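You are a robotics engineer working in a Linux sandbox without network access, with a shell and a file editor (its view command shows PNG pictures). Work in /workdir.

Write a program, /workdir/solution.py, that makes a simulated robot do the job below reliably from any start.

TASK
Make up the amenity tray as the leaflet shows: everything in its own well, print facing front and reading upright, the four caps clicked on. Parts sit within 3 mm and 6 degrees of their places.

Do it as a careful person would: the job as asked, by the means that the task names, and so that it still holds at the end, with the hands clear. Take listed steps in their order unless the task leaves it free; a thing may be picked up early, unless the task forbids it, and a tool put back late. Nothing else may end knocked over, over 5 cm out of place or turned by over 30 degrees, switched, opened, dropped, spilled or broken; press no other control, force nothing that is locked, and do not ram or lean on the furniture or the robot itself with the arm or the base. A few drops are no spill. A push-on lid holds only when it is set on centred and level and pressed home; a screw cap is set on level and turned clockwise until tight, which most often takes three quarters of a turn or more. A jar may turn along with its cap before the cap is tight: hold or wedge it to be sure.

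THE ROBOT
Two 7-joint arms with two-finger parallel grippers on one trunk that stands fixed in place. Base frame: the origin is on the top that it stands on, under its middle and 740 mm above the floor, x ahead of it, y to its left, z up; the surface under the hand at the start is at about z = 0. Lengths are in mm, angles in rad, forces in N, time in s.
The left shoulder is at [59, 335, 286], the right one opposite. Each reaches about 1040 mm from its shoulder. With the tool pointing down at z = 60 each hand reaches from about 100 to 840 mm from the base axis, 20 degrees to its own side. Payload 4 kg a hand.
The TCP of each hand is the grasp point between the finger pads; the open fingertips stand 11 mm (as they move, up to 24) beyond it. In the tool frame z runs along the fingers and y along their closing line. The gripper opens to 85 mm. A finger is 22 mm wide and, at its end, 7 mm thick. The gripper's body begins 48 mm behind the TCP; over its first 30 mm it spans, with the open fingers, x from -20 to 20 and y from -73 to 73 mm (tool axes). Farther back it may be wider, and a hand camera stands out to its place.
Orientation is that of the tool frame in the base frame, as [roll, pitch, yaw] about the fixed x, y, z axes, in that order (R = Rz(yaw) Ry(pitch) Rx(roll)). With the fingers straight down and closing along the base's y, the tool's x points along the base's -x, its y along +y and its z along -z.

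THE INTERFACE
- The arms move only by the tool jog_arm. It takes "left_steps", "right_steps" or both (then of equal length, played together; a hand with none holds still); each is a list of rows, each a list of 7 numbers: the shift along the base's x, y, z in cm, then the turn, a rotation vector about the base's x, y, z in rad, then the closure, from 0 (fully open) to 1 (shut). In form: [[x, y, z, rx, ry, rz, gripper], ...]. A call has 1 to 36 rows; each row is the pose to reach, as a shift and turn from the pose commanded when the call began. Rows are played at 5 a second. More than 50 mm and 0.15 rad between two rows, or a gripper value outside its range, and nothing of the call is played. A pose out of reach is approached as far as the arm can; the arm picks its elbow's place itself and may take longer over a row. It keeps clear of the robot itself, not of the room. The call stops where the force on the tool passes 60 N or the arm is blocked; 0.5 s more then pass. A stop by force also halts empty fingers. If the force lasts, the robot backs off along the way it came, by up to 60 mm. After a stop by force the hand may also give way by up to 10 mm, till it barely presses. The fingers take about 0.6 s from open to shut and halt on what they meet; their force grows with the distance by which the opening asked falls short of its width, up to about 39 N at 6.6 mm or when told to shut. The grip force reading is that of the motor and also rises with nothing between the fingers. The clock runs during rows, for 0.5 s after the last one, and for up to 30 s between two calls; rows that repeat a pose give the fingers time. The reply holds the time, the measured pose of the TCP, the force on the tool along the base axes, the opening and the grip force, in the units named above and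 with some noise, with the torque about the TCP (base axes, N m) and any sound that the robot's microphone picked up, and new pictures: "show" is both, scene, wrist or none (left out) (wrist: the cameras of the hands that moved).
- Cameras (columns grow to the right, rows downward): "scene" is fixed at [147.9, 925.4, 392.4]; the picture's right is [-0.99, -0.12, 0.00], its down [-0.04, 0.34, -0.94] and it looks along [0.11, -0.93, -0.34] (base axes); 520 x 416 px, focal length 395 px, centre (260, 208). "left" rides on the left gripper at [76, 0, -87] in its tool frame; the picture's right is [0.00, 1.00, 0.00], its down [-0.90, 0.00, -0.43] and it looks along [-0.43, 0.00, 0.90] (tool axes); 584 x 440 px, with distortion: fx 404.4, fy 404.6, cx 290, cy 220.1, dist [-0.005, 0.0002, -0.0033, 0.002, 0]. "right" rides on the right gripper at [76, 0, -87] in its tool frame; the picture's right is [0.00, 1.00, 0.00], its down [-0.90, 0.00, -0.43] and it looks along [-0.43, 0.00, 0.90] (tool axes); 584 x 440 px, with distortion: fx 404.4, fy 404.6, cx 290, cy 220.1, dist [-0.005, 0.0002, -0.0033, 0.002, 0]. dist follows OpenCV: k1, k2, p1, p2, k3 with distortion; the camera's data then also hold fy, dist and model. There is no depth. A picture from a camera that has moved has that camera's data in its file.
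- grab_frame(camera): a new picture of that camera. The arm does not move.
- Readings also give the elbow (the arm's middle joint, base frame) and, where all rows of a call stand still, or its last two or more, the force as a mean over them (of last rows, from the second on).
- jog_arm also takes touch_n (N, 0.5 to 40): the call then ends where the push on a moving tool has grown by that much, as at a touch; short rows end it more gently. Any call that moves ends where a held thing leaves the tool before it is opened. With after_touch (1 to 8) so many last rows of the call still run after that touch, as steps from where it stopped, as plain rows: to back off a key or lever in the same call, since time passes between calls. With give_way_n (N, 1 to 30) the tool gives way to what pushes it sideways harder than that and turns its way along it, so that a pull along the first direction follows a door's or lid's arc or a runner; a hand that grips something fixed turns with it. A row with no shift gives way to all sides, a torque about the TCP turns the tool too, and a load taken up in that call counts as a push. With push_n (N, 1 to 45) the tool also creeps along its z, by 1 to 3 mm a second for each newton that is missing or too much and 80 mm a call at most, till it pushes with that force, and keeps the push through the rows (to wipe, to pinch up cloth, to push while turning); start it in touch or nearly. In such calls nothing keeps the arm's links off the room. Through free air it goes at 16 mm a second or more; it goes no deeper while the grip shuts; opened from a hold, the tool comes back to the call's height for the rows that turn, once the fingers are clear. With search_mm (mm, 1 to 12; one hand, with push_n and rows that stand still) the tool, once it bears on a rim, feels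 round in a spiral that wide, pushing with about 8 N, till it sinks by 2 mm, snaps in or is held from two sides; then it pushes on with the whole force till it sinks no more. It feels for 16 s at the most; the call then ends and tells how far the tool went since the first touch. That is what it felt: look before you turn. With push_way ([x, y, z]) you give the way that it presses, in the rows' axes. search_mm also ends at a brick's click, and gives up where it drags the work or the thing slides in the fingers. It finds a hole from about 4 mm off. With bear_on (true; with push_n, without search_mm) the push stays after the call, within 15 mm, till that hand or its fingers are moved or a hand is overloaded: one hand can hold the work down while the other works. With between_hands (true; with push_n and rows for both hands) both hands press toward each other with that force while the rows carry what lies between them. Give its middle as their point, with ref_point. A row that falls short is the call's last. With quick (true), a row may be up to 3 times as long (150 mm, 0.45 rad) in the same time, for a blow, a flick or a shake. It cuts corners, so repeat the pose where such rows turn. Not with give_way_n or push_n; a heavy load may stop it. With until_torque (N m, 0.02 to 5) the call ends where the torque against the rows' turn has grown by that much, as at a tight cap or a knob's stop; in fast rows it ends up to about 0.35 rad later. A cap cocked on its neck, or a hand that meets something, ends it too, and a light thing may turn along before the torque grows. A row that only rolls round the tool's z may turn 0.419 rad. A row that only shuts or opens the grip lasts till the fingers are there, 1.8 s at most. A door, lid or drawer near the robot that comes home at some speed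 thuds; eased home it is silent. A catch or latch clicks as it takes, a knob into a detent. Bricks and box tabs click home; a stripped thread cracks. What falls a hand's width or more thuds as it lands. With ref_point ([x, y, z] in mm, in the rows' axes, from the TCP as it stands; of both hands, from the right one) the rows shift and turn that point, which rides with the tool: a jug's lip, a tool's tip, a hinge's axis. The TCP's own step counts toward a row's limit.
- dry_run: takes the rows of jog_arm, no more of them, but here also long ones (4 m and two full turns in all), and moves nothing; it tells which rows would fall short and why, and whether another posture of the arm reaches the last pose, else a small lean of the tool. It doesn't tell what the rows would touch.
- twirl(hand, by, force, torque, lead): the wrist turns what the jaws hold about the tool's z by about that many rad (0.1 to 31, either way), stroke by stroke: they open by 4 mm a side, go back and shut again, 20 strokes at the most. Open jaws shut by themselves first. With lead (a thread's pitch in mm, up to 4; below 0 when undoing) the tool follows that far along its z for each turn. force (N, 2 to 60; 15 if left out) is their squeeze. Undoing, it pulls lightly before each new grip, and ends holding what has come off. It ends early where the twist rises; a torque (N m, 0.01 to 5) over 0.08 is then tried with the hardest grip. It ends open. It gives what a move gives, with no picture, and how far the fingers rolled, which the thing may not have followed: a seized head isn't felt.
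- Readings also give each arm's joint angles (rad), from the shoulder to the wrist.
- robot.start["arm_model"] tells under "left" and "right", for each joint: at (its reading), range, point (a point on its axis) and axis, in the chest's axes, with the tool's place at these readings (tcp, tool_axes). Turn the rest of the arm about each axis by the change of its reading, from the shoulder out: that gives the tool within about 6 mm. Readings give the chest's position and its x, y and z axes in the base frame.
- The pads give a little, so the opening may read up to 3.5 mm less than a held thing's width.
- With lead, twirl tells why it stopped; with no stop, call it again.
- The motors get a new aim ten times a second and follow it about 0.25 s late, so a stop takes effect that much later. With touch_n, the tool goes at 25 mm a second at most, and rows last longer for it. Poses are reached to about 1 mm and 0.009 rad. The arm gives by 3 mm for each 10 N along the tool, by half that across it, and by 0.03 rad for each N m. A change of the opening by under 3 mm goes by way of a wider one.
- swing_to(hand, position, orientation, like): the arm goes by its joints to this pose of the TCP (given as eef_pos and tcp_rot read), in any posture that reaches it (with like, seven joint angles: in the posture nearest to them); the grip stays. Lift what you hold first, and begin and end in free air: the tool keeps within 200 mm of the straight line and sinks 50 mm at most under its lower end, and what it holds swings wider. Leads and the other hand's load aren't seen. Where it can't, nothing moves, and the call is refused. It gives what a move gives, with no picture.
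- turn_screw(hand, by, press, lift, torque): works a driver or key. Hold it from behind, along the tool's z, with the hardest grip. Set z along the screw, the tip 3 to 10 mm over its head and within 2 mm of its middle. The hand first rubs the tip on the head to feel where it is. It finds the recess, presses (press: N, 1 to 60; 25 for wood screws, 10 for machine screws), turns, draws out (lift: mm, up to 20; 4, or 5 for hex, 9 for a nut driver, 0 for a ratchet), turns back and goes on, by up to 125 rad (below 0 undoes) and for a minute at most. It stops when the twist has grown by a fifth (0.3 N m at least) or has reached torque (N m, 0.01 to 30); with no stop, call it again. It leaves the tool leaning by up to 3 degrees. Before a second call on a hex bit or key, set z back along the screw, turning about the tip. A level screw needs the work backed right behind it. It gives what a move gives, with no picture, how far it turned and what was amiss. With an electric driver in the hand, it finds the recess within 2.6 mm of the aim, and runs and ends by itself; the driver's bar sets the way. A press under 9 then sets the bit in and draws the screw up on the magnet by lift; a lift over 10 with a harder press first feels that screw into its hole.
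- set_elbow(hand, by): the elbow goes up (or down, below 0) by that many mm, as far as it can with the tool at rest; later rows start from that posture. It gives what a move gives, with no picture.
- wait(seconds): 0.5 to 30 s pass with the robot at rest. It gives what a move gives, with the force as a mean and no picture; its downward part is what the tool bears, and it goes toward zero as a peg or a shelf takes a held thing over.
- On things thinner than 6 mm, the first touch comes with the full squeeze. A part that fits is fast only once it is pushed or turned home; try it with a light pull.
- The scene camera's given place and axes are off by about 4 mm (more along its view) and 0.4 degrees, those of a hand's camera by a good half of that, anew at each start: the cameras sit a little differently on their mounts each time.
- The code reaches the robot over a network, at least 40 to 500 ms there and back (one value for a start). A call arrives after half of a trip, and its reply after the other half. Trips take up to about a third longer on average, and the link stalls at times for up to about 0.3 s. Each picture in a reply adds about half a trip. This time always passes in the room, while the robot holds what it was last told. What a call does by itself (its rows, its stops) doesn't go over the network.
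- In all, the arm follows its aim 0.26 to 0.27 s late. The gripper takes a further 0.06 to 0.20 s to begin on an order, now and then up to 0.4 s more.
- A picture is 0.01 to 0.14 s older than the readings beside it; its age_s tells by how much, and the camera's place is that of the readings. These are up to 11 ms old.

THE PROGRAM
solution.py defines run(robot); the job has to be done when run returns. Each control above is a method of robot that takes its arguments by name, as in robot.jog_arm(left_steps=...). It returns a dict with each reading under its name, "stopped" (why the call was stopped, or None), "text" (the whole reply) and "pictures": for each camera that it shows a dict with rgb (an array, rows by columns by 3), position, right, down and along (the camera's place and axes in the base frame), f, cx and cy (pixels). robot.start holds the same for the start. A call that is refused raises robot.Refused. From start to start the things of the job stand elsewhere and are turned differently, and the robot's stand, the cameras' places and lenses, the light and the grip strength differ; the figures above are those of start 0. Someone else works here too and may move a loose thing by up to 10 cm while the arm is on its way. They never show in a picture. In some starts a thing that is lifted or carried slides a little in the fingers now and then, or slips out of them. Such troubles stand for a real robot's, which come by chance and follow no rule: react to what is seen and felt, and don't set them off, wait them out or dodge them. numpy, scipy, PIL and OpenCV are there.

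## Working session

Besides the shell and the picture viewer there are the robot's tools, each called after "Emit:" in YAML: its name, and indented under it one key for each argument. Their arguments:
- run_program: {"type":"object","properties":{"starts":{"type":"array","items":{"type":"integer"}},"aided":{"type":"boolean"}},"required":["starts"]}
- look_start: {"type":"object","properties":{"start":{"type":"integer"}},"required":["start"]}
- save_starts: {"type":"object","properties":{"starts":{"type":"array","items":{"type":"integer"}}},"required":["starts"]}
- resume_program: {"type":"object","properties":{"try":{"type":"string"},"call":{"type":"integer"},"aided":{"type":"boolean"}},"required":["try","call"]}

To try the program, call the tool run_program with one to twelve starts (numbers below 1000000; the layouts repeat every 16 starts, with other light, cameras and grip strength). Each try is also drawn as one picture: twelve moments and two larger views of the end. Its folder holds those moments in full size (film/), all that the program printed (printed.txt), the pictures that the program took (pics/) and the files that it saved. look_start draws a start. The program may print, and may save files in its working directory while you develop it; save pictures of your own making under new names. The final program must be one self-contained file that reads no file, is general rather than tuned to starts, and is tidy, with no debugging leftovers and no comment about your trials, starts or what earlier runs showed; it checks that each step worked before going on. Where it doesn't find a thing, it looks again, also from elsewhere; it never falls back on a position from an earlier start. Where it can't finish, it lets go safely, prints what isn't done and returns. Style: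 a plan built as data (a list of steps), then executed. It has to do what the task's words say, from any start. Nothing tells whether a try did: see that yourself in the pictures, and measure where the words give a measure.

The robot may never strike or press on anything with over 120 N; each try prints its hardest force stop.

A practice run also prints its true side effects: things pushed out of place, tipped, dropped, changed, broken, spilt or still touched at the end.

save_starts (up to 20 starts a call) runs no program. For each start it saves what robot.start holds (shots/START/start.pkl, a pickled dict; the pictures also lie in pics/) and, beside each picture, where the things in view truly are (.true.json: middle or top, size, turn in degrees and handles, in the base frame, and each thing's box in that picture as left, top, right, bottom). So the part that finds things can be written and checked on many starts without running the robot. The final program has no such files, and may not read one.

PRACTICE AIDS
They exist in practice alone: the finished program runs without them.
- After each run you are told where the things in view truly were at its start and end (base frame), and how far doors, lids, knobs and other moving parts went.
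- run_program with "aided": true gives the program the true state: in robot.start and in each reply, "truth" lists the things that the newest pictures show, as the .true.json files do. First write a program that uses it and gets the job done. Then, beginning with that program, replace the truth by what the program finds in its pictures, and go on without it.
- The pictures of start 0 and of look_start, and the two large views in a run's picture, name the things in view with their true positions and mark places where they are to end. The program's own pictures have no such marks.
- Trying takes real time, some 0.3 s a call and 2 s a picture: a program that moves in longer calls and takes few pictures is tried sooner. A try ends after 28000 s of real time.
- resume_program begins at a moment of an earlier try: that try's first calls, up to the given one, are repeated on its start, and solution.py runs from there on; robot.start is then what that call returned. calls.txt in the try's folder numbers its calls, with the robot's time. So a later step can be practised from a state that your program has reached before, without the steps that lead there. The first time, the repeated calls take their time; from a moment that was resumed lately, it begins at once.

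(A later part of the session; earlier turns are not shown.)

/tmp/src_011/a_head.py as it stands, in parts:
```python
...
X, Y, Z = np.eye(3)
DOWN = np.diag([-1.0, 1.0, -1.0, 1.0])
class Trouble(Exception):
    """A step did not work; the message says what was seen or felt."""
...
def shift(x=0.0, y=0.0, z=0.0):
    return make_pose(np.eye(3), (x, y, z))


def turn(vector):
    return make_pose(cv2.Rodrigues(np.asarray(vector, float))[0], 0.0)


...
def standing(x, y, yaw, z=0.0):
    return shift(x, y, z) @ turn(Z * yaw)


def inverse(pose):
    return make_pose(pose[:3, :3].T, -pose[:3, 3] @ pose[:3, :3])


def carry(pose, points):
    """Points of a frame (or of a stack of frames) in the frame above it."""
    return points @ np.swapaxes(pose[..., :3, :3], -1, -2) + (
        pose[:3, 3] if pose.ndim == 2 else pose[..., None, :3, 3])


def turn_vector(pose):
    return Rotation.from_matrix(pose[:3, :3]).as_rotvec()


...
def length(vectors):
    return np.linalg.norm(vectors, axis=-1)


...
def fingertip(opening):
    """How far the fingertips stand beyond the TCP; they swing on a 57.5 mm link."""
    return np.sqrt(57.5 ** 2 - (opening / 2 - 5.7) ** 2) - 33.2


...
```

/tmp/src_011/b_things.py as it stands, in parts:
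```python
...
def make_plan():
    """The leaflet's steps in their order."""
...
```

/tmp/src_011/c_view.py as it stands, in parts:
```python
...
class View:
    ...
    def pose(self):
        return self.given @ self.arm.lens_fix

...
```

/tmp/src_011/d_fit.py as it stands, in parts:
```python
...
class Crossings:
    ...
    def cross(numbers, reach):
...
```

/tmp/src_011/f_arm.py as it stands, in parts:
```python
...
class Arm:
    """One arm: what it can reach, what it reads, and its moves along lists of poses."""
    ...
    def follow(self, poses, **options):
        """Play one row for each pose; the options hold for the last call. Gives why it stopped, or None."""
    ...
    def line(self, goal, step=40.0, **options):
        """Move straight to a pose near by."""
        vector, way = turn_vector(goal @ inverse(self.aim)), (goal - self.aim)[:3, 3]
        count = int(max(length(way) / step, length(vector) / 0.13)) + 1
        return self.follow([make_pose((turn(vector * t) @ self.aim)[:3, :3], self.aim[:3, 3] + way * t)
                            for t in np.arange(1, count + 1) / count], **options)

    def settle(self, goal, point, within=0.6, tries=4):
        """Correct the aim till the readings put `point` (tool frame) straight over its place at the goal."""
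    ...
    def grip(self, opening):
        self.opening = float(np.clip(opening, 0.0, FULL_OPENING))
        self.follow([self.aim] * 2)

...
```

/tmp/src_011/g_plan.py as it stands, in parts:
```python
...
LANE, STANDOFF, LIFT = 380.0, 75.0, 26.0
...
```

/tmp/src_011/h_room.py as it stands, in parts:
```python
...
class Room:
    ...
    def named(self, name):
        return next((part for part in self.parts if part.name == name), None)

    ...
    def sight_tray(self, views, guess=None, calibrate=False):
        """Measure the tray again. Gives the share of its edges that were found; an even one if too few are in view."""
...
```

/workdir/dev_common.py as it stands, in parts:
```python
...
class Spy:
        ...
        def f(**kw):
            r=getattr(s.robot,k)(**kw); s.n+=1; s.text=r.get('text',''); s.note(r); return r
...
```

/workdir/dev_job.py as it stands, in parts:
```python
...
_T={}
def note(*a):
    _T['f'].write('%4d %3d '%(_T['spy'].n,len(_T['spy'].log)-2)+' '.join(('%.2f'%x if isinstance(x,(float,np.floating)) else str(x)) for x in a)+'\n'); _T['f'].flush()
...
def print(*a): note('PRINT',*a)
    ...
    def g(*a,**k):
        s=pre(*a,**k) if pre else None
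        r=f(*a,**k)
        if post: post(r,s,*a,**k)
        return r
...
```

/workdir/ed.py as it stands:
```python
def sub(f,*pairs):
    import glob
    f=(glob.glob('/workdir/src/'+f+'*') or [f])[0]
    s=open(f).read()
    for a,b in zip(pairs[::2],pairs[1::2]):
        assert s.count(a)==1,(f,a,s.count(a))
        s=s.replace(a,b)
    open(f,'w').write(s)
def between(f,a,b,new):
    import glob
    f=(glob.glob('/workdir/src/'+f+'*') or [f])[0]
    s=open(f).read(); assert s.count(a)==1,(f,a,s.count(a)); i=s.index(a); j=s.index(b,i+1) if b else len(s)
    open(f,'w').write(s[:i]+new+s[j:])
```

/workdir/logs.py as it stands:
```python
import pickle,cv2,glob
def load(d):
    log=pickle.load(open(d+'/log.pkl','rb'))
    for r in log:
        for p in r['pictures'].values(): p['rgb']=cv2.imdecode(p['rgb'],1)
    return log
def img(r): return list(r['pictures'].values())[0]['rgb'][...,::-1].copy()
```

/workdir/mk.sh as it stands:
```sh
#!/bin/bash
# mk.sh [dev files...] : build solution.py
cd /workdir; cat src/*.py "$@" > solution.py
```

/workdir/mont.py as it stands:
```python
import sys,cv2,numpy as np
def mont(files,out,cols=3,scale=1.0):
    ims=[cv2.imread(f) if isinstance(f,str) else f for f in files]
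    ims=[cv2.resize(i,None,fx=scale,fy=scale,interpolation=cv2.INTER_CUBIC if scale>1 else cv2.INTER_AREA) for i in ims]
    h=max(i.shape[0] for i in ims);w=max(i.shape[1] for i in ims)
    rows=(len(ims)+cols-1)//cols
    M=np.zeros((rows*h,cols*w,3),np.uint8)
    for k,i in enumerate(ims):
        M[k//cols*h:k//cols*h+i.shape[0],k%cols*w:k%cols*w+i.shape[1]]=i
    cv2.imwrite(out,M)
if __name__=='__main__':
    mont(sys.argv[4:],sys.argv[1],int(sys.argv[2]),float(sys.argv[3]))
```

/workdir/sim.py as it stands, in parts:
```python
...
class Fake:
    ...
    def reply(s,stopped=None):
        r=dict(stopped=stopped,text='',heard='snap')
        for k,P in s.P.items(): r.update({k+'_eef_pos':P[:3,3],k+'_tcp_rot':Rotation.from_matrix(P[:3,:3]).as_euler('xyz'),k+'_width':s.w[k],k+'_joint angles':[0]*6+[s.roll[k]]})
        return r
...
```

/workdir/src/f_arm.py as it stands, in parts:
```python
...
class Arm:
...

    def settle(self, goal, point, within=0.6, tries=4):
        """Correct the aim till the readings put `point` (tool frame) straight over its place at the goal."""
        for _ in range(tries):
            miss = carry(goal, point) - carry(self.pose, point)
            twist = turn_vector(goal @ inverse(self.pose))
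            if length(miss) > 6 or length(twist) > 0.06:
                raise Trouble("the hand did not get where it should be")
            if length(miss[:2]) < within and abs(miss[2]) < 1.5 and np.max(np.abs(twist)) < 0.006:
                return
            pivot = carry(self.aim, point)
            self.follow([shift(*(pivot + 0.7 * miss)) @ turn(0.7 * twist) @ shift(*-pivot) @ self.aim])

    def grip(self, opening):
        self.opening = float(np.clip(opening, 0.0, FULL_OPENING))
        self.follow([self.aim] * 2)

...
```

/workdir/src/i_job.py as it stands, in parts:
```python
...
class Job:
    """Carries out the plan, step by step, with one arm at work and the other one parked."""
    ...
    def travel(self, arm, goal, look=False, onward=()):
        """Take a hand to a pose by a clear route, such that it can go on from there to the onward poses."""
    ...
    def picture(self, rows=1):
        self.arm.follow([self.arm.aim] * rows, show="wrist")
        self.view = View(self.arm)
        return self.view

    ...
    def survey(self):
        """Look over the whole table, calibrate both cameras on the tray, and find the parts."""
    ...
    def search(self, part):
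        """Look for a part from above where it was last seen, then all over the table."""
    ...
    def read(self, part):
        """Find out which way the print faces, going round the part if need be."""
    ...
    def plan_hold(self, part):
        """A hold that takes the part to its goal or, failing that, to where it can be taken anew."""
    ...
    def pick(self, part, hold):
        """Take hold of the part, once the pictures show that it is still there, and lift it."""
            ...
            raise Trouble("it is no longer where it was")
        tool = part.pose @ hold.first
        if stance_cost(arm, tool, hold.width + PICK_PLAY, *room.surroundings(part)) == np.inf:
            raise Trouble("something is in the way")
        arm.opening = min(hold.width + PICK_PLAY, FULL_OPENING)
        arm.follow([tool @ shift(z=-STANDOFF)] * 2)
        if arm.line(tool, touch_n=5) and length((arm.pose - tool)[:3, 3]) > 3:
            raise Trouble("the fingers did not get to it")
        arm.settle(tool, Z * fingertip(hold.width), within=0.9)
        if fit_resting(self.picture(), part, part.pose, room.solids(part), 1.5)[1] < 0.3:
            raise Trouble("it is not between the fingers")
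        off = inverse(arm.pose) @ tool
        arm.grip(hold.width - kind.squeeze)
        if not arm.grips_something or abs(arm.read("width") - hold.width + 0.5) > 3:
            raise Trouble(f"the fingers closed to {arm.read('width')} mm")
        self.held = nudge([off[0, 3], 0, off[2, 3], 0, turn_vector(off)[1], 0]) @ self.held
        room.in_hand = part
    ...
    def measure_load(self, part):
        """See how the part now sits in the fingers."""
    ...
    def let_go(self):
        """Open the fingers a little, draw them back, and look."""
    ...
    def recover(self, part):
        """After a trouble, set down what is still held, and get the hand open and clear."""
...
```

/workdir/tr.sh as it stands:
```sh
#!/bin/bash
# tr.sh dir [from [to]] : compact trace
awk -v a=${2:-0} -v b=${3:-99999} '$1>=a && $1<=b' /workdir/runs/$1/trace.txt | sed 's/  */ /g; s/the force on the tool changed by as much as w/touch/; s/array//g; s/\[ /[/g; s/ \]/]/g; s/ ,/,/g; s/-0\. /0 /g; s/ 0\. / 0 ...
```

```bash
cd /workdir; grep -c "touch_n': 3" runs/012*/trace.txt | tr '\n' ' '; ./tr.sh 012_start27 | sed -n '/===== shower/,/===== shampoo/p' | grep -v "tray\|sight3" | sed "s/move {'touch_n': 3}//" | cut -c1-130
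```

```text
runs/012_start16/trace.txt:17 runs/012_start17/trace.txt:23 runs/012_start18/trace.txt:17 runs/012_start19/trace.txt:17 runs/012_start21/trace.txt:24 runs/012_start23/trace.txt:19 runs/012_start25/trace.txt:18 runs/012_start26/trace.txt:16 runs/012_start27/trace.txt:41 runs/012_start28/trace.txt:15 runs/012_start29/trace.txt:18 runs/012_start30/trace.txt:18  375 99 ===== shower cap box t=701.3
 377 100 print [0. 0 0.] 0.20 TRUE-EST [-0.4 -0.8 0.] yaw -180.0 tilt 0
 377 100 hold ('right', 52, ([182., -497., 52., 16., -9., 122.]), ([235., -308., 58., -23., -0., -178.]))
 382 102 sight1.5 moved [0.29 -0.14 -0.36] mark 0.00 sup 1.00 TRUE-EST [0. -1.4 0.] yaw 0.2 tilt 0
 386 103 load [-0.41 0.2 -0.86 0.43 0.01 -0.02] sup 0.79 w 51.00 TRUE-EST [1.2 -0.6 0.1] yaw -0.5 tilt 0
 388 103  [-0.17 0.72 11.36 0.2 0.32 -0.14] w 51.00 touch 
 392 103  [0.17 -1.8 -0.42 -0.26 -0.29 -0.08] w 51.00 touch 
 395 104 check
 398 105 sight1.0 [230.75 -307.27 6. 0 0 -89.17] moved [-0.26 -0.56 0.14] mark 1.61 sup 1.00 TRUE-EST [0.3 -1.7 0.] yaw -0.8 tilt 
 398 105 print [0. 0 0.] 0.70 TRUE-EST [0.3 -1.7 0.] yaw -0.8 tilt 0
 398 105 ===== cotton pads box t=739.7
 401 106 print [0. 0 0.] 0.14 TRUE-EST [0.3 -1.1 0.] yaw 179.9 tilt 0
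 404 107 print [0. 0 0.] 0.53 TRUE-EST [0.1 -1.2 0.] yaw -0.0 tilt 0
 404 107 hold ('right', 52, ([474., -591., 57., 35., 15., -131.]), ([188., -308., 63., -0., 30., 1.]))
 410 109 sight1.5 moved [0.06 0.48 -0.03] mark 0.00 sup 0.96 TRUE-EST [0.4 -0.6 0.] yaw 0.1 tilt 0
 414 110 load [-0.01 0.32 0.26 0.54 0 0.05] sup 0.71 w 51.10 TRUE-EST [-0.4 -0.2 -6.4] yaw 0.1 tilt 2
 416 110  [0.04 0.28 6.24 -0.21 0.08 0.18] w 51.10 touch 
 420 110  [0.15 1.14 6.24 -0.15 0.08 0.24] w 51.10 touch 
 426 110  [-0.01 -0.58 9.4 0.14 -0.02 -0.1] w 51.10 touch 
 432 110  [-0.43 -1.17 6.4 -0.67 0.03 0.1] w 51.10 touch 
 438 110  [0.56 0.2 5.87 0.42 0.03 -0.02] w 51.10 touch 
 444 110  [-0.06 2.31 6.32 0.02 0.18 0.01] w 51.10 touch 
 450 110  [0.12 -2.19 5.92 0.02 0.03 -0.13] w 51.10 touch 
 456 110  [-0.11 -0.03 6.11 0.08 -0.52 -0.09] w 51.10 touch 
 462 110  [0.08 -0.56 6.09 0.25 0.08 -0.16] w 51.10 touch 
 468 110  [1.33 0.42 5.94 -0.15 0.08 0.07] w 51.10 touch 
 474 110  [-0.4 -1.57 5.95 -0.26 0.08 0.07] w 51.10 touch 
 477 111 load [0.01 0.64 -0.04 0.63 0 -0.01] sup 0.71 w 51.10 TRUE-EST [0.2 0.3 -5.4] yaw 0.3 tilt 0
 481 111  [-0.12 0.54 6.04 0.08 -0.08 -0.09] w 51.10 touch 
 487 111  [-0.17 0.62 6.05 -0.03 0.08 -0.07] w 51.10 touch 
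 492 111  [-0.34 -0.98 5.75 -0.03 0.12 -0.1] w 51.10 touch 
 498 111  [-0.51 0.33 6.15 -0.03 -0.08 0.03] w 51.10 touch 
 503 111  [1.34 0.1 5.85 -0.03 0.17 0.04] w 51.10 touch 
 509 111  [0.36 1.73 6.29 -0.32 -0.03 -0.] w 51.10 touch 
 515 111  [0.14 -1.98 5.75 -0.03 0.03 -0.15] w 51.10 touch 
 521 111  [-0.38 0.03 5.85 -0.03 0.08 -0.07] w 51.10 touch 
 527 111  [0.23 0.03 5.64 0.08 0.02 0.37] w 51.10 touch 
 533 111  [1.13 0.39 5.87 -0.15 0.08 -0.07] w 51.10 touch 
 539 111  [-0.42 -0.86 5.94 0.08 -0.28 0.14] w 51.10 touch 
 542 112 load [0.03 0.45 -2.25 -0.22 0 -0.02] sup 0.84 w 51.10 TRUE-EST [-0.2 0.1 -3.1] yaw 0.3 tilt 1
 545 112  [-0.47 -0.28 14.68 -0.08 0.02 -0.07] w 51.10 touch 
 549 112  [0.2 0.71 3.48 -0.08 0.07 0.01] w 51.10 touch 
 552 113 check
 554 114 sight1.0 [182.17 -307.18 6. 0 0 -88.28] moved [-0.8 1.09 1.09] mark 1.58 sup 0.98 TRUE-EST [-0.2 -1.8 0.] yaw -0.7 tilt 0
 554 114 print [0. 0 0.] 0.53 TRUE-EST [-0.2 -1.8 0.] yaw -0.7 tilt 0
 554 114 ===== shampoo t=915.1
```

```bash
cd /workdir && cat > e7.py <<'E'
def run(robot):
    a=Arm(robot,'right'); f=open('o.txt','w')
    P=standing(400,-150,2.0,200)@turn(Y*.2)@DOWN
    a.line(P)
    def rep(t,G): 
        f.write('%s %s %s t=%s\n'%(t,(a.pose-G)[:3,3].round(1),(turn_vector(a.pose@inverse(G))*1000).round(),a.reply['clock']))
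    def go(G,**k):
        a.follow([G],**k)
    for z in [*range(0,-21,-3),*range(-21,1,3),*range(-3,-21,-3)]:
        G=shift(z=z)@P; go(G); rep('z%d'%z,G)
    for i in range(12):
        G=shift(.3*i,0,-18+3*(i%2))@P; go(G); rep('x%.1f'%(.3*i),G)
    for i in range(8):
        G=shift(3.3,.4*i,-18)@P; go(G); rep('y%.1f'%(.4*i),G)
    a.line(P)
    for i in range(6):
        a.follow([a.aim],push_n=2,push_way=[0,0,-1]); rep('push',P)
    f.write(a.reply['text'])
    a.line(P)
    for i in range(6):
        G=shift(z=-5*i)@P; a.line(G,step=1,touch_n=2); rep('slow',G)
    for i in range(6):
        G=shift(z=-25+5*i)@P; a.line(G,give_way_n=3); rep('give',G)
E
./mk.sh dev_common.py e7.py
```

```text
(no output)
```

Emit:
run_program:
  starts: [2]
  aided: true

```text
start 2: the program crashed; ended at 4 s after 2 calls; force stops 0; side effects: none; picture: runs/013_start2/film.png
truly, at the start (base frame, mm): amenity tray middle [320.0, -100.0, 9.0], turned -90.0 degrees; little shampoo bottle middle [304.0, 151.0, 36.0], turned 33.0 degrees; little conditioner bottle middle [479.0, -14.0, 36.0], turned -87.0 degrees; little bath gel bottle middle [413.0, 140.0, 36.0], turned -105.0 degrees; little body lotion bottle middle [162.0, -57.0, 36.0], turned 64.0 degrees; tooth glass middle [532.0, -442.0, 43.0], turned -173.0 degrees; tooth glass middle [109.0, -420.0, 43.0], turned 178.0 degrees; blue dental kit middle [576.0, 182.0, 13.0], turned -161.0 degrees; white dental kit middle [581.0, 358.0, 13.0], turned 152.0 degrees; shower cap box middle [361.0, -376.0, 28.0], turned 124.0 degrees; cotton pads box middle [360.0, -499.0, 28.0], turned -84.0 degrees; china soap dish middle [274.0, -386.0, 13.0], turned -29.0 degrees; yellow soap middle [439.0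, -394.0, 11.0], turned 91.0 degrees; welcome card middle [483.0, -176.0, 38.0], turned -99.0 degrees; little black cap middle [244.0, 162.0, 8.0], turned -35.0 degrees; little black cap middle [280.0, 297.0, 8.0], turned 111.0 degrees
truly, at the end (base frame, mm): amenity tray middle [320.0, -100.0, 9.0], turned -90.0 degrees; little shampoo bottle middle [304.0, 151.0, 36.0], turned 33.0 degrees; little conditioner bottle middle [479.0, -14.0, 36.0], turned -87.0 degrees; little bath gel bottle middle [413.0, 140.0, 36.0], turned -105.0 degrees; little body lotion bottle middle [162.0, -57.0, 36.0], turned 64.0 degrees; tooth glass middle [532.0, -442.0, 43.0], turned -173.0 degrees; tooth glass middle [109.0, -420.0, 43.0], turned 178.0 degrees; blue dental kit middle [576.0, 182.0, 13.0], turned -161.0 degrees; white dental kit middle [581.0, 358.0, 13.0], turned 152.0 degrees; shower cap box middle [361.0, -376.0, 28.0], turned 124.0 degrees; china soap dish middle [274.0, -386.0, 13.0], turned -29.0 degrees; yellow soap middle [439.0, -394.0, 11.0], turned 91.0 degrees; welcome card middle [483.0, -176.0, 38.0], turned -99.0 degrees; little black cap middle [244.0, 162.0, 8.0], turned -35.0 degrees; little black cap middle [280.0, 297.0, 8.0], turned 111.0 degrees; little black cap middle [202.0, 380.0, 8.0], turned 119.0 degrees
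Traceback (most recent call last):
  File "solution.py", line 964, in follow
    self.reply = self.robot.jog_arm(**{f"{self.side}_steps": rows[:count]}, **({} if poses else options))
                 ~~~~~~~~~~~~~~~~~~^^^^^^^^^^^^^^^^^^^^^^^^^^^^^^^^^^^^^^^^^^^^^^^^^^^^^^^^^^^^^^^^^^^^^^
Refused: row 1 steps farther than a row can; nothing moved

The above exception was the direct cause of the following exception:

Traceback (most recent call last):
  File "solution.py", line 1712, in run
    G=shift(z=z)@P; go(G); rep('z%d'%z,G)
                    ~~^^^
  File "solution.py", line 1710, in go
    a.follow([G],**k)
    ~~~~~~~~^^^^^^^^^
  File "solution.py", line 966, in follow
    raise Trouble(str(refusal)) from refusal
<run_path>.Trouble: row 1 steps farther than a row can; nothing moved
```

```bash
cd /workdir && grep -v "^left\|^right\|^chest" runs/013_start2/o.txt | sed 's/  */ /g' | cut -c1-150 | paste - - 
```

```text
(no output)
```

```bash
cd /workdir && sed -i 's/standing(400,-150,2.0,200)/standing(400,-150,-1.0,200)/' e7.py && ./mk.sh dev_common.py e7.py
```

```text
(no output)
```

Emit:
run_program:
  starts: [2]
  aided: true

```text
start 2: the program ran to its end; ended at 72 s after 62 calls; force stops 0; side effects: none; picture: runs/014_start2/film.png
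truly, at the start (base frame, mm): amenity tray middle [320.0, -100.0, 9.0], turned -90.0 degrees; little shampoo bottle middle [304.0, 151.0, 36.0], turned 33.0 degrees; little conditioner bottle middle [479.0, -14.0, 36.0], turned -87.0 degrees; little bath gel bottle middle [413.0, 140.0, 36.0], turned -105.0 degrees; little body lotion bottle middle [162.0, -57.0, 36.0], turned 64.0 degrees; tooth glass middle [532.0, -442.0, 43.0], turned -173.0 degrees; tooth glass middle [109.0, -420.0, 43.0], turned 178.0 degrees; blue dental kit middle [576.0, 182.0, 13.0], turned -161.0 degrees; white dental kit middle [581.0, 358.0, 13.0], turned 152.0 degrees; shower cap box middle [361.0, -376.0, 28.0], turned 124.0 degrees; cotton pads box middle [360.0, -499.0, 28.0], turned -84.0 degrees; china soap dish middle [274.0, -386.0, 13.0], turned -29.0 degrees; yellow soap middle [439.0, -394.0, 11.0], turned 91.0 degrees; welcome card middle [483.0, -176.0, 38.0], turned -99.0 degrees; little black cap middle [244.0, 162.0, 8.0], turned -35.0 degrees; little black cap middle [280.0, 297.0, 8.0], turned 111.0 degrees
truly, at the end (base frame, mm): amenity tray middle [320.0, -100.0, 9.0], turned -90.0 degrees; little shampoo bottle middle [304.0, 151.0, 36.0], turned 33.0 degrees; little conditioner bottle middle [479.0, -14.0, 36.0], turned -87.0 degrees; little bath gel bottle middle [413.0, 140.0, 36.0], turned -105.0 degrees; little body lotion bottle middle [162.0, -57.0, 36.0], turned 64.0 degrees; tooth glass middle [532.0, -442.0, 43.0], turned -173.0 degrees; tooth glass middle [109.0, -420.0, 43.0], turned 178.0 degrees; blue dental kit middle [576.0, 182.0, 13.0], turned -161.0 degrees; white dental kit middle [581.0, 358.0, 13.0], turned 152.0 degrees; shower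 cap box middle [361.0, -376.0, 28.0], turned 124.0 degrees; cotton pads box middle [360.0, -499.0, 28.0], turned -84.0 degrees; china soap dish middle [274.0, -386.0, 13.0], turned -29.0 degrees; yellow soap middle [439.0, -394.0, 11.0], turned 91.0 degrees; welcome card middle [483.0, -176.0, 38.0], turned -99.0 degrees; little black cap middle [244.0, 162.0, 8.0], turned -35.0 degrees; little black cap middle [280.0, 297.0, 8.0], turned 111.0 degrees
```

```bash
cd /workdir && grep -v "^left\|^right\|^chest" runs/014_start2/o.txt | sed 's/  */ /g' | cut -c1-150 | paste - - 
```

```text
z0 [0.2 0.1 0.1] [-2. 5. 3.] t=3.3	z-3 [0.3 0. 0.4] [-2. 5. 3.] t=4.4
z-6 [0.3 0.1 0.2] [-2. 5. 3.] t=5.4	z-9 [-0.5 0.1 0. ] [-2. 5. 3.] t=6.5
z-12 [-0.9 0.2 -0.2] [-2. 5. 3.] t=7.5	z-15 [-0.2 0.5 -0.4] [-2. 5. 3.] t=8.6
z-18 [-0.1 0.6 0.4] [-2. 5. 3.] t=9.6	z-21 [ 0.1 0.6 -0.6] [-2. 5. 3.] t=10.7
z-18 [0. 0.3 0.2] [-1. 4. 2.] t=11.7	z-15 [-0.2 0.2 0.3] [-2. 5. 3.] t=12.8
z-12 [-0.5 0.5 -0.6] [-2. 5. 3.] t=13.8	z-9 [-0.1 0.3 -0.5] [-1. 4. 2.] t=14.9
z-6 [-0.3 0.4 -0.4] [-1. 4. 2.] t=16.0	z-3 [ 0. -0.8 -0.3] [-2. 5. 3.] t=17.0
z0 [ 0.3 0. -1.2] [-2. 5. 3.] t=18.1	z-3 [-0.2 0.1 -1.1] [-2. 5. 3.] t=19.1
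z-6 [0.2 0.1 0.2] [-2. 5. 3.] t=20.2	z-9 [ 0.3 -0.1 -0.5] [-2. 5. 3.] t=21.3
z-12 [ 0.4 -0.2 -0.1] [-2. 5. 3.] t=22.3	z-15 [0. 0.2 0.2] [-1. 4. 2.] t=23.4
z-18 [ 0.3 0.5 -0.1] [-2. 5. 3.] t=24.4	x0.0 [0.2 0.3 0.1] [-2. 5. 3.] t=25.4
x0.3 [-0.3 0.1 0.2] [-4. 4. 3.] t=26.5	x0.6 [-0.5 0.7 -0.6] [-2. 5. 3.] t=27.6
x0.9 [ 0.3 0.2 -0.2] [-2. 5. 3.] t=28.6	x1.2 [-0.3 0.2 -0.3] [-2. 5. 3.] t=29.7
x1.5 [ 0.1 -0.5 -0.8] [-2. 5. 3.] t=30.7	x1.8 [-0.6 0.1 -1. ] [-2. 5. 3.] t=31.8
x2.1 [-1. 0. -0.6] [-3. 2. 2.] t=32.8	x2.4 [-0.1 -0.1 -1.7] [-2. 5. 3.] t=33.9
x2.7 [-0.8 -0.4 -0.6] [-2. 5. 3.] t=34.9	x3.0 [-0.4 0. -0.1] [-2. 5. 3.] t=36.0
x3.3 [-0.1 -0.7 -0.8] [-2. 5. 3.] t=37.0	y0.0 [-1.2 -0.2 -0.1] [-2. 5. 3.] t=38.1
y0.4 [-1.1 0.1 0.2] [-2. 5. 3.] t=39.1	y0.8 [-1.1 -0.3 0.1] [-2. 5. 3.] t=40.2
y1.2 [-0.9 0.4 -0.1] [-2. 5. 3.] t=41.2	y1.6 [-0.9 -0.1 -0.1] [-2. 5. 3.] t=42.2
y2.0 [-0.9 -0.5 -0.1] [-2. 5. 3.] t=43.3	y2.4 [-0.9 -0.9 -0.1] [-2. 5. 3.] t=44.4
y2.8 [ 0.4 -0.4 0. ] [-2. 5. 3.] t=45.4	push [ 0. -0.3 -0.2] [-2. 5. 3.] t=47.5
push [-0.1 -0.5 -1.3] [-2. 5. 3.] t=48.6	push [-0.3 -0.5 -2.2] [-2. 5. 3.] t=49.7
push [-0.1 -0.6 -3.2] [-2. 5. 3.] t=50.8	push [-0.1 -0.6 -3.1] [-2. 5. 3.] t=51.8
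push [-0.1 -0.5 -4.3] [-2. 5. 3.] t=52.9	clock: 52.9
slow [ 0. 0.6 -0.8] [ 5. -6. -6.] t=57.0	slow [ 0. 0. -0.8] [ 5. -7. -6.] t=59.1
slow [ 0. 0.7 -1.2] [ 5. -6. -6.] t=61.1	slow [-0.2 0.5 -1.2] [ 5. -6. -6.] t=63.2
slow [-0.2 0.4 -0.9] [ 5. -6. -6.] t=65.2	give [-0.1 0.4 -0.8] [ 5. -7. -6.] t=66.3
give [-0.2 0.6 -0.7] [ 5. -7. -6.] t=67.3	give [ 0.5 0.2 -0.9] [ 5. -7. -6.] t=68.4
give [-0.3 0.6 -1.1] [ 5. -7. -6.] t=69.4	give [ 0.1 -0.1 -1.2] [ 5. -7. -6.] t=70.5
give [ 0.4 0.2 -0.6] [ 5. -7. -6.] t=71.5	
```

```bash
cd /workdir
cat > e7.py <<'E'
def run(robot):
    a=Arm(robot,'right'); D={}
    rng=np.random.default_rng(0)
    for i in range(14):
      for mode in ('2.5','1','.4','push'):
        P=standing(400+rng.uniform(-30,30),-150+rng.uniform(-30,30),-1.0+rng.uniform(-.3,.3),200)@turn(Y*rng.uniform(0,.3))@DOWN
        a.line(shift(z=12)@P); e0=a.pose; a.line(P); e1=a.pose
        if mode=='push': a.follow([a.aim],push_n=6,push_way=[0,0,-1]); a.aim=shift(z=(a.pose-P)[2,3])@P
        else: a.line(shift(z=-4)@P,step=float(mode),touch_n=3)
        D.setdefault(mode,[]).append((P,e0,e1,a.pose))
    pickle.dump(D,open('d.pkl','wb'))
E
./mk.sh dev_common.py e7.py
```

```text
(no output)
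```

Emit:
run_program:
  starts: [2]
  aided: true

```text
start 2: the program ran to its end; ended at 238 s after 168 calls; force stops 0; side effects: none; picture: runs/015_start2/film.png
truly, at the start (base frame, mm): amenity tray middle [320.0, -100.0, 9.0], turned -90.0 degrees; little shampoo bottle middle [304.0, 151.0, 36.0], turned 33.0 degrees; little conditioner bottle middle [479.0, -14.0, 36.0], turned -87.0 degrees; little bath gel bottle middle [413.0, 140.0, 36.0], turned -105.0 degrees; little body lotion bottle middle [162.0, -57.0, 36.0], turned 64.0 degrees; tooth glass middle [532.0, -442.0, 43.0], turned -173.0 degrees; tooth glass middle [109.0, -420.0, 43.0], turned 178.0 degrees; blue dental kit middle [576.0, 182.0, 13.0], turned -161.0 degrees; white dental kit middle [581.0, 358.0, 13.0], turned 152.0 degrees; shower cap box middle [361.0, -376.0, 28.0], turned 124.0 degrees; cotton pads box middle [360.0, -499.0, 28.0], turned -84.0 degrees; china soap dish middle [274.0, -386.0, 13.0], turned -29.0 degrees; yellow soap middle [439.0, -394.0, 11.0], turned 91.0 degrees; welcome card middle [483.0, -176.0, 38.0], turned -99.0 degrees; little black cap middle [244.0, 162.0, 8.0], turned -35.0 degrees; little black cap middle [280.0, 297.0, 8.0], turned 111.0 degrees
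truly, at the end (base frame, mm): amenity tray middle [320.0, -100.0, 9.0], turned -90.0 degrees; little shampoo bottle middle [304.0, 151.0, 36.0], turned 33.0 degrees; little conditioner bottle middle [479.0, -14.0, 36.0], turned -87.0 degrees; little bath gel bottle middle [413.0, 140.0, 36.0], turned -105.0 degrees; little body lotion bottle middle [162.0, -57.0, 36.0], turned 64.0 degrees; tooth glass middle [532.0, -442.0, 43.0], turned -173.0 degrees; tooth glass middle [109.0, -420.0, 43.0], turned 178.0 degrees; blue dental kit middle [576.0, 182.0, 13.0], turned -161.0 degrees; white dental kit middle [581.0, 358.0, 13.0], turned 152.0 degrees; shower cap box middle [361.0, -376.0, 28.0], turned 124.0 degrees; cotton pads box middle [360.0, -499.0, 28.0], turned -84.0 degrees; china soap dish middle [274.0, -386.0, 13.0], turned -29.0 degrees; yellow soap middle [439.0, -394.0, 11.0], turned 91.0 degrees; welcome card middle [483.0, -176.0, 38.0], turned -99.0 degrees; little black cap middle [244.0, 162.0, 8.0], turned -35.0 degrees; little black cap middle [280.0, 297.0, 8.0], turned 111.0 degrees
```

```bash
cd /workdir && cat > /tmp/a.py <<'E'
exec(open('/workdir/off.py').read())
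D=pickle.load(open(sorted(glob.glob('runs/*/d.pkl'))[-1],'rb'))
for m,L in D.items():
    L=np.array(L); e=L[:,1:,:3,3]-L[:,:1,:3,3]
    print(m,'rms',np.sqrt((e[...,:2]**2).mean((0,2))),'mean',e.mean(0)[2],'diff 0-1',np.sqrt(((e[:,1]-e[:,0])[:,:2]**2).mean()),'diff 1-2',np.sqrt(((e[:,2]-e[:,1])[:,:2]**2).mean()))
    print((e[:,2]-e[:,1])[:,:2].T.round(1))
L=np.concatenate([np.array(L) for L in D.values()]); print(np.histogram((L[:,1:,:3,3]%1).ravel(),10,(-.05,.95))[0])
E
python3 /tmp/a.py
```

```text
2.5 rms [1.39 1.14 0.96] mean [-0.33  0.46 -4.27] diff 0-1 1.277832987075051 diff 1-2 0.8926285421639373
[[-1.4  0.6  0.9  0.8  2.   0.9  1.  -0.7  0.4  0.  -0.1  0.4 -0.1  0.3]
 [ 0.1 -0.4  0.3  1.  -2.8  0.9 -0.5  0.1 -0.5 -0.1 -0.1  1.  -0.6  0.1]]
1 rms [1.45 1.27 1.01] mean [-0.18  0.49 -3.9 ] diff 0-1 1.3199025938086697 diff 1-2 0.9035643703846276
[[-0.7  0.   0.1 -0.4  0.  -0.1  0.2  1.2  0.3  1.   0.1  0.5  0.1  0.6]
 [-0.4 -0.9  0.4 -1.2 -1.3  3.7 -0.1 -0.2  0.1 -0.2  0.1  0.2  0.8  0.5]]
.4 rms [1.02 1.14 1.14] mean [-0.17  0.72 -3.77] diff 0-1 0.7355755763831706 diff 1-2 0.8914274267391874
[[-1.5  0.4  0.7  1.   0.8 -0.3  1.5 -1.8  1.1 -0.1  0.7 -0.3  1.4  0.8]
 [-0.4 -0.4 -0.7  0.8 -0.1  0.   2.   0.5 -0.2 -0.2  0.3  0.  -1.3 -0.4]]
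push rms [1.33 1.32 1.33] mean [-0.51  0.75 -2.19] diff 0-1 0.6619775568055825 diff 1-2 0.19639610121239617
[[ 0.1  0.4 -0.1  0.   0.   0.2  0.1 -0.3  0.1 -0.1  0.  -0.1  0.1 -0.1]
 [ 0.   0.5  0.2 -0.4  0.1 -0.3  0.   0.  -0.3  0.   0.1  0.1  0.2  0.1]]
[59 56 58 53 48 40 48 45 48 49]
```

```bash
cd /workdir; cat > /tmp/a.py <<'E'
exec(open('/workdir/off.py').read())
D=pickle.load(open(sorted(glob.glob('runs/*/d.pkl'))[-1],'rb'))
for i in range(4):
  for m,L in D.items():
    P,*E=L[i]; print(m,*[str((e-P)[:2,3].round(1))+str((turn_vector(e@inverse(P))*1000).round().astype(int)) for e in E])
E
python3 /tmp/a.py | sed 's/  */ /g'
```

```text
2.5 [0.2 0.3][-1 3 0] [0.6 0.2][1 4 1] [-0.8 0.3][1 4 3]
1 [0.2 1.1][ 1 0 -1] [-0.6 0.5][ 1 0 -3] [-1.3 0.1][ 1 0 -3]
.4 [-0.2 0.5][1 1 1] [0.5 0.9][1 1 1] [-1. 0.5][1 1 1]
push [-0.6 1.1][ 8 -1 -1] [0.2 1.2][ 3 -2 -1] [0.3 1.2][4 0 0]
2.5 [0.5 0.8][-4 2 -2] [-0.5 0.9][-4 2 2] [0.1 0.5][-4 2 0]
1 [ 1.3 -0.5][ 1 -1 -1] [0.8 0.8][0 5 2] [ 0.8 -0.1][1 3 1]
.4 [0.8 1.4][-1 2 -3] [0.3 1. ][-1 -1 -2] [0.7 0.6][-1 -1 -2]
push [0.7 1.1][3 5 3] [0.3 1.1][1 2 0] [0.7 1.6][1 2 0]
2.5 [0.1 1.5][ 2 -5 4] [-0.4 1. ][ 2 -1 -3] [0.5 1.3][ 3 -2 -3]
1 [0.1 1.8][-1 2 1] [0.5 0.8][-4 1 -2] [0.6 1.2][-2 0 -2]
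.4 [0.3 0.7][4 2 0] [-0.2 1.8][2 5 1] [0.5 1.1][2 5 1]
push [0.8 2. ][-5 -1 -2] [-0.4 0.9][-3 0 1] [-0.5 1.1][-2 1 1]
2.5 [-0.8 -0.1][ 4 -4 0] [-1.7 0.1][ 2 0 -1] [-0.9 1.1][ 3 -2 -1]
1 [-0.8 2.3][4 0 1] [-0.6 2.3][ 5 -1 3] [-1. 1.1][ 5 -1 3]
.4 [0.2 0.9][-2 -5 1] [-1. 0.5][ 1 -1 3] [-0. 1.3][ 2 -3 3]
push [0. 1.6][ 0 -4 2] [-0.9 2. ][-2 0 3] [-0.9 1.6][-1 -2 3]
```

```bash
cd /workdir && cat > /tmp/e.py <<'E'
exec(open('/workdir/ed.py').read())
between('f_arm','    def settle(','    def grip(','''    def settle(self, goal, points, within):
        """Correct the aim till the readings put these points (tool frame) straight over their places at the goal.

        Every move ends a little off its aim, and a tiny one is ignored; so the hand bobs till one ends well.
        """
        centred = self.aim
        for count in range(16):
            misses = carry(goal, points) - carry(shift(*(centred - self.aim)[:3, 3]) @ self.pose, points)
            twist = turn_vector(goal @ inverse(self.pose))
            if length(misses.mean(0)) > 9 or length(twist) > 0.09:
                raise Trouble("the hand did not get where it should be")
            if max(*length(misses * (1, 1, 0.2)), 45 * length(twist)) < within + 0.04 * count:
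                return
            pivot, gain = carry(centred, points.mean(0)), max(0.8 / (count + 1), 0.25)
            centred = shift(*(pivot + gain * misses.mean(0))) @ turn(gain * twist) @ shift(*-pivot) @ centred
            self.follow([shift(z=2) @ centred, centred])

    def sink(self, depth, push, **options):
        """Creep down, which keeps the place across, by about so much or till the tool pushes with this force."""
        self.follow([self.aim] * min(int(depth / (0.37 * push)) + 2, 36), push_n=push, push_way=[0, 0, -1], **options)
        self.aim = self.pose

''')
sub('f_arm','''        centred = self.aim
        for count in range(16):
            misses = carry(goal, points) - carry(shift(*(centred - self.aim)[:3, 3]) @ self.pose, points)
''','''        for count in range(16):
            misses = carry(goal, points) - carry(self.pose, points)
''','''carry(centred, points.mean(0))''','''carry(self.aim, points.mean(0))''',
'''            centred = shift(*(pivot + gain * misses.mean(0))) @ turn(gain * twist) @ shift(*-pivot) @ centred
            self.follow([shift(z=2) @ centred, centred])
''','''            aim = shift(*(pivot + gain * misses.mean(0))) @ turn(gain * twist) @ shift(*-pivot) @ self.aim
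            self.follow([shift(z=2) @ aim, aim])
''')
sub('i_job','arm.settle(tool, Z * fingertip(hold.width), within=0.9)','arm.settle(tool, Z[None] * fingertip(hold.width), 0.7)')
E
python3 /tmp/e.py; cat > e8.py <<'E'
def _run(robot):
    plan=make_plan(); j=Job(robot,plan); j.survey(); room=j.room; rng=np.random.default_rng(); L=[]
    for name,wid in (('welcome card',3),('cotton pads box',20),('shower cap box',52),('white dental kit',24)):
      p=room.named(name); _T['part']=p; G0=p.kind.grasps; note('=====',name)
      try:
        p.kind.__dict__['grasps']=[g for g in G0 if g[1]==wid]
        for k in range(3):
            try:
                if p.pose is None: j.search(p)
                j.read(p); hold,ok=j.plan_hold(p); j.pick(p,hold); break
            except Trouble as e: note('T',e); j.recover(p)
        p.kind.__dict__['grasps']=G0; a=j.arm
        goal=lambda up=0: shift(z=up)@room.goal(p)@inverse(j.held)
        j.travel(a,goal(LIFT),look=True); j.measure_load(p); p.pose=a.pose@j.held; room.sight_tray([j.view])
        def tr():
            j.picture(); return [t for t in robot.last_truth if name in t['name']][0]
        h=lambda: round((a.pose@j.held-room.goal(p))[2,3],1)
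        for k in range(18):
            mode=('s8','s3','rub')[k%3]; off=rng.uniform(-1.3,1.3,2); Gq=shift(*off)@goal()
            foot=carry(j.held,p.kind.shape.vertices[:4]); n0=robot.n
            a.line(shift(z=19)@a.aim); a.line(shift(z=18)@Gq); a.settle(shift(z=18)@Gq,foot,.45); n0=robot.n-n0
            m0=(carry(a.pose,foot)-carry(Gq,foot)).mean(0)[:2]; t0=a.reply['clock']
            a.sink(20,6,touch_n=2.5); h1=h(); st=a.reply['stopped']; m1=(carry(a.pose,foot)-carry(Gq,foot)).mean(0)[:2]; t1=a.reply['clock']
            if h1<4: mode='-'
            elif mode=='rub':
                u,v=np.cross(Gq[:3,1],Z),Gq[:3,1]; A=a.aim
                for x in (0,1.1,-1.1):
                    a.follow([shift(*(u*x+v*y+Z*(a.aim-A)[2,3]))@A for y in (0,.6,1.2,1.8,1.2,.6,0,-.6,-1.2,-1.8,-1,0,0,0)],push_n=2.5,push_way=[0,0,-1]); a.aim=a.pose
                    if h()<h1-2.5: a.sink(12,6); break
            else: a.sink(0,int(mode[1]),search_mm=3)
            h2=h(); t2=a.reply['clock']; t=tr()
            note('TRIAL',name,mode,(off@Gq[:2,:2]).round(1),'n',n0,m0.round(1),m1.round(1),'h',h1,h2,bool(st),'dt',t1-t0,t2-t1,'tilt',t['tilt'],'z',t['centre'][2]-carry(room.goal(p),p.kind.shape.middle)[2],'w',a.read('width'))
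            if not a.grips_something: break
            if t['tilt']>=3 or abs(t['centre'][2]-carry(a.pose@j.held,p.kind.shape.middle)[2])>2.5:
                if t['tilt']>=3 and h2>3: break
                w=a.opening; a.grip(a.read('width')+4); a.line(goal()); a.settle(goal(),foot,.5); a.grip(w)
        j.let_go(); p.pose=room.goal(p); p.placed=True
      except Trouble as e: note('T',e); j.recover(p)
E
./mk.sh dev_common.py dev_job.py e8.py
```

```text
(no output)
```

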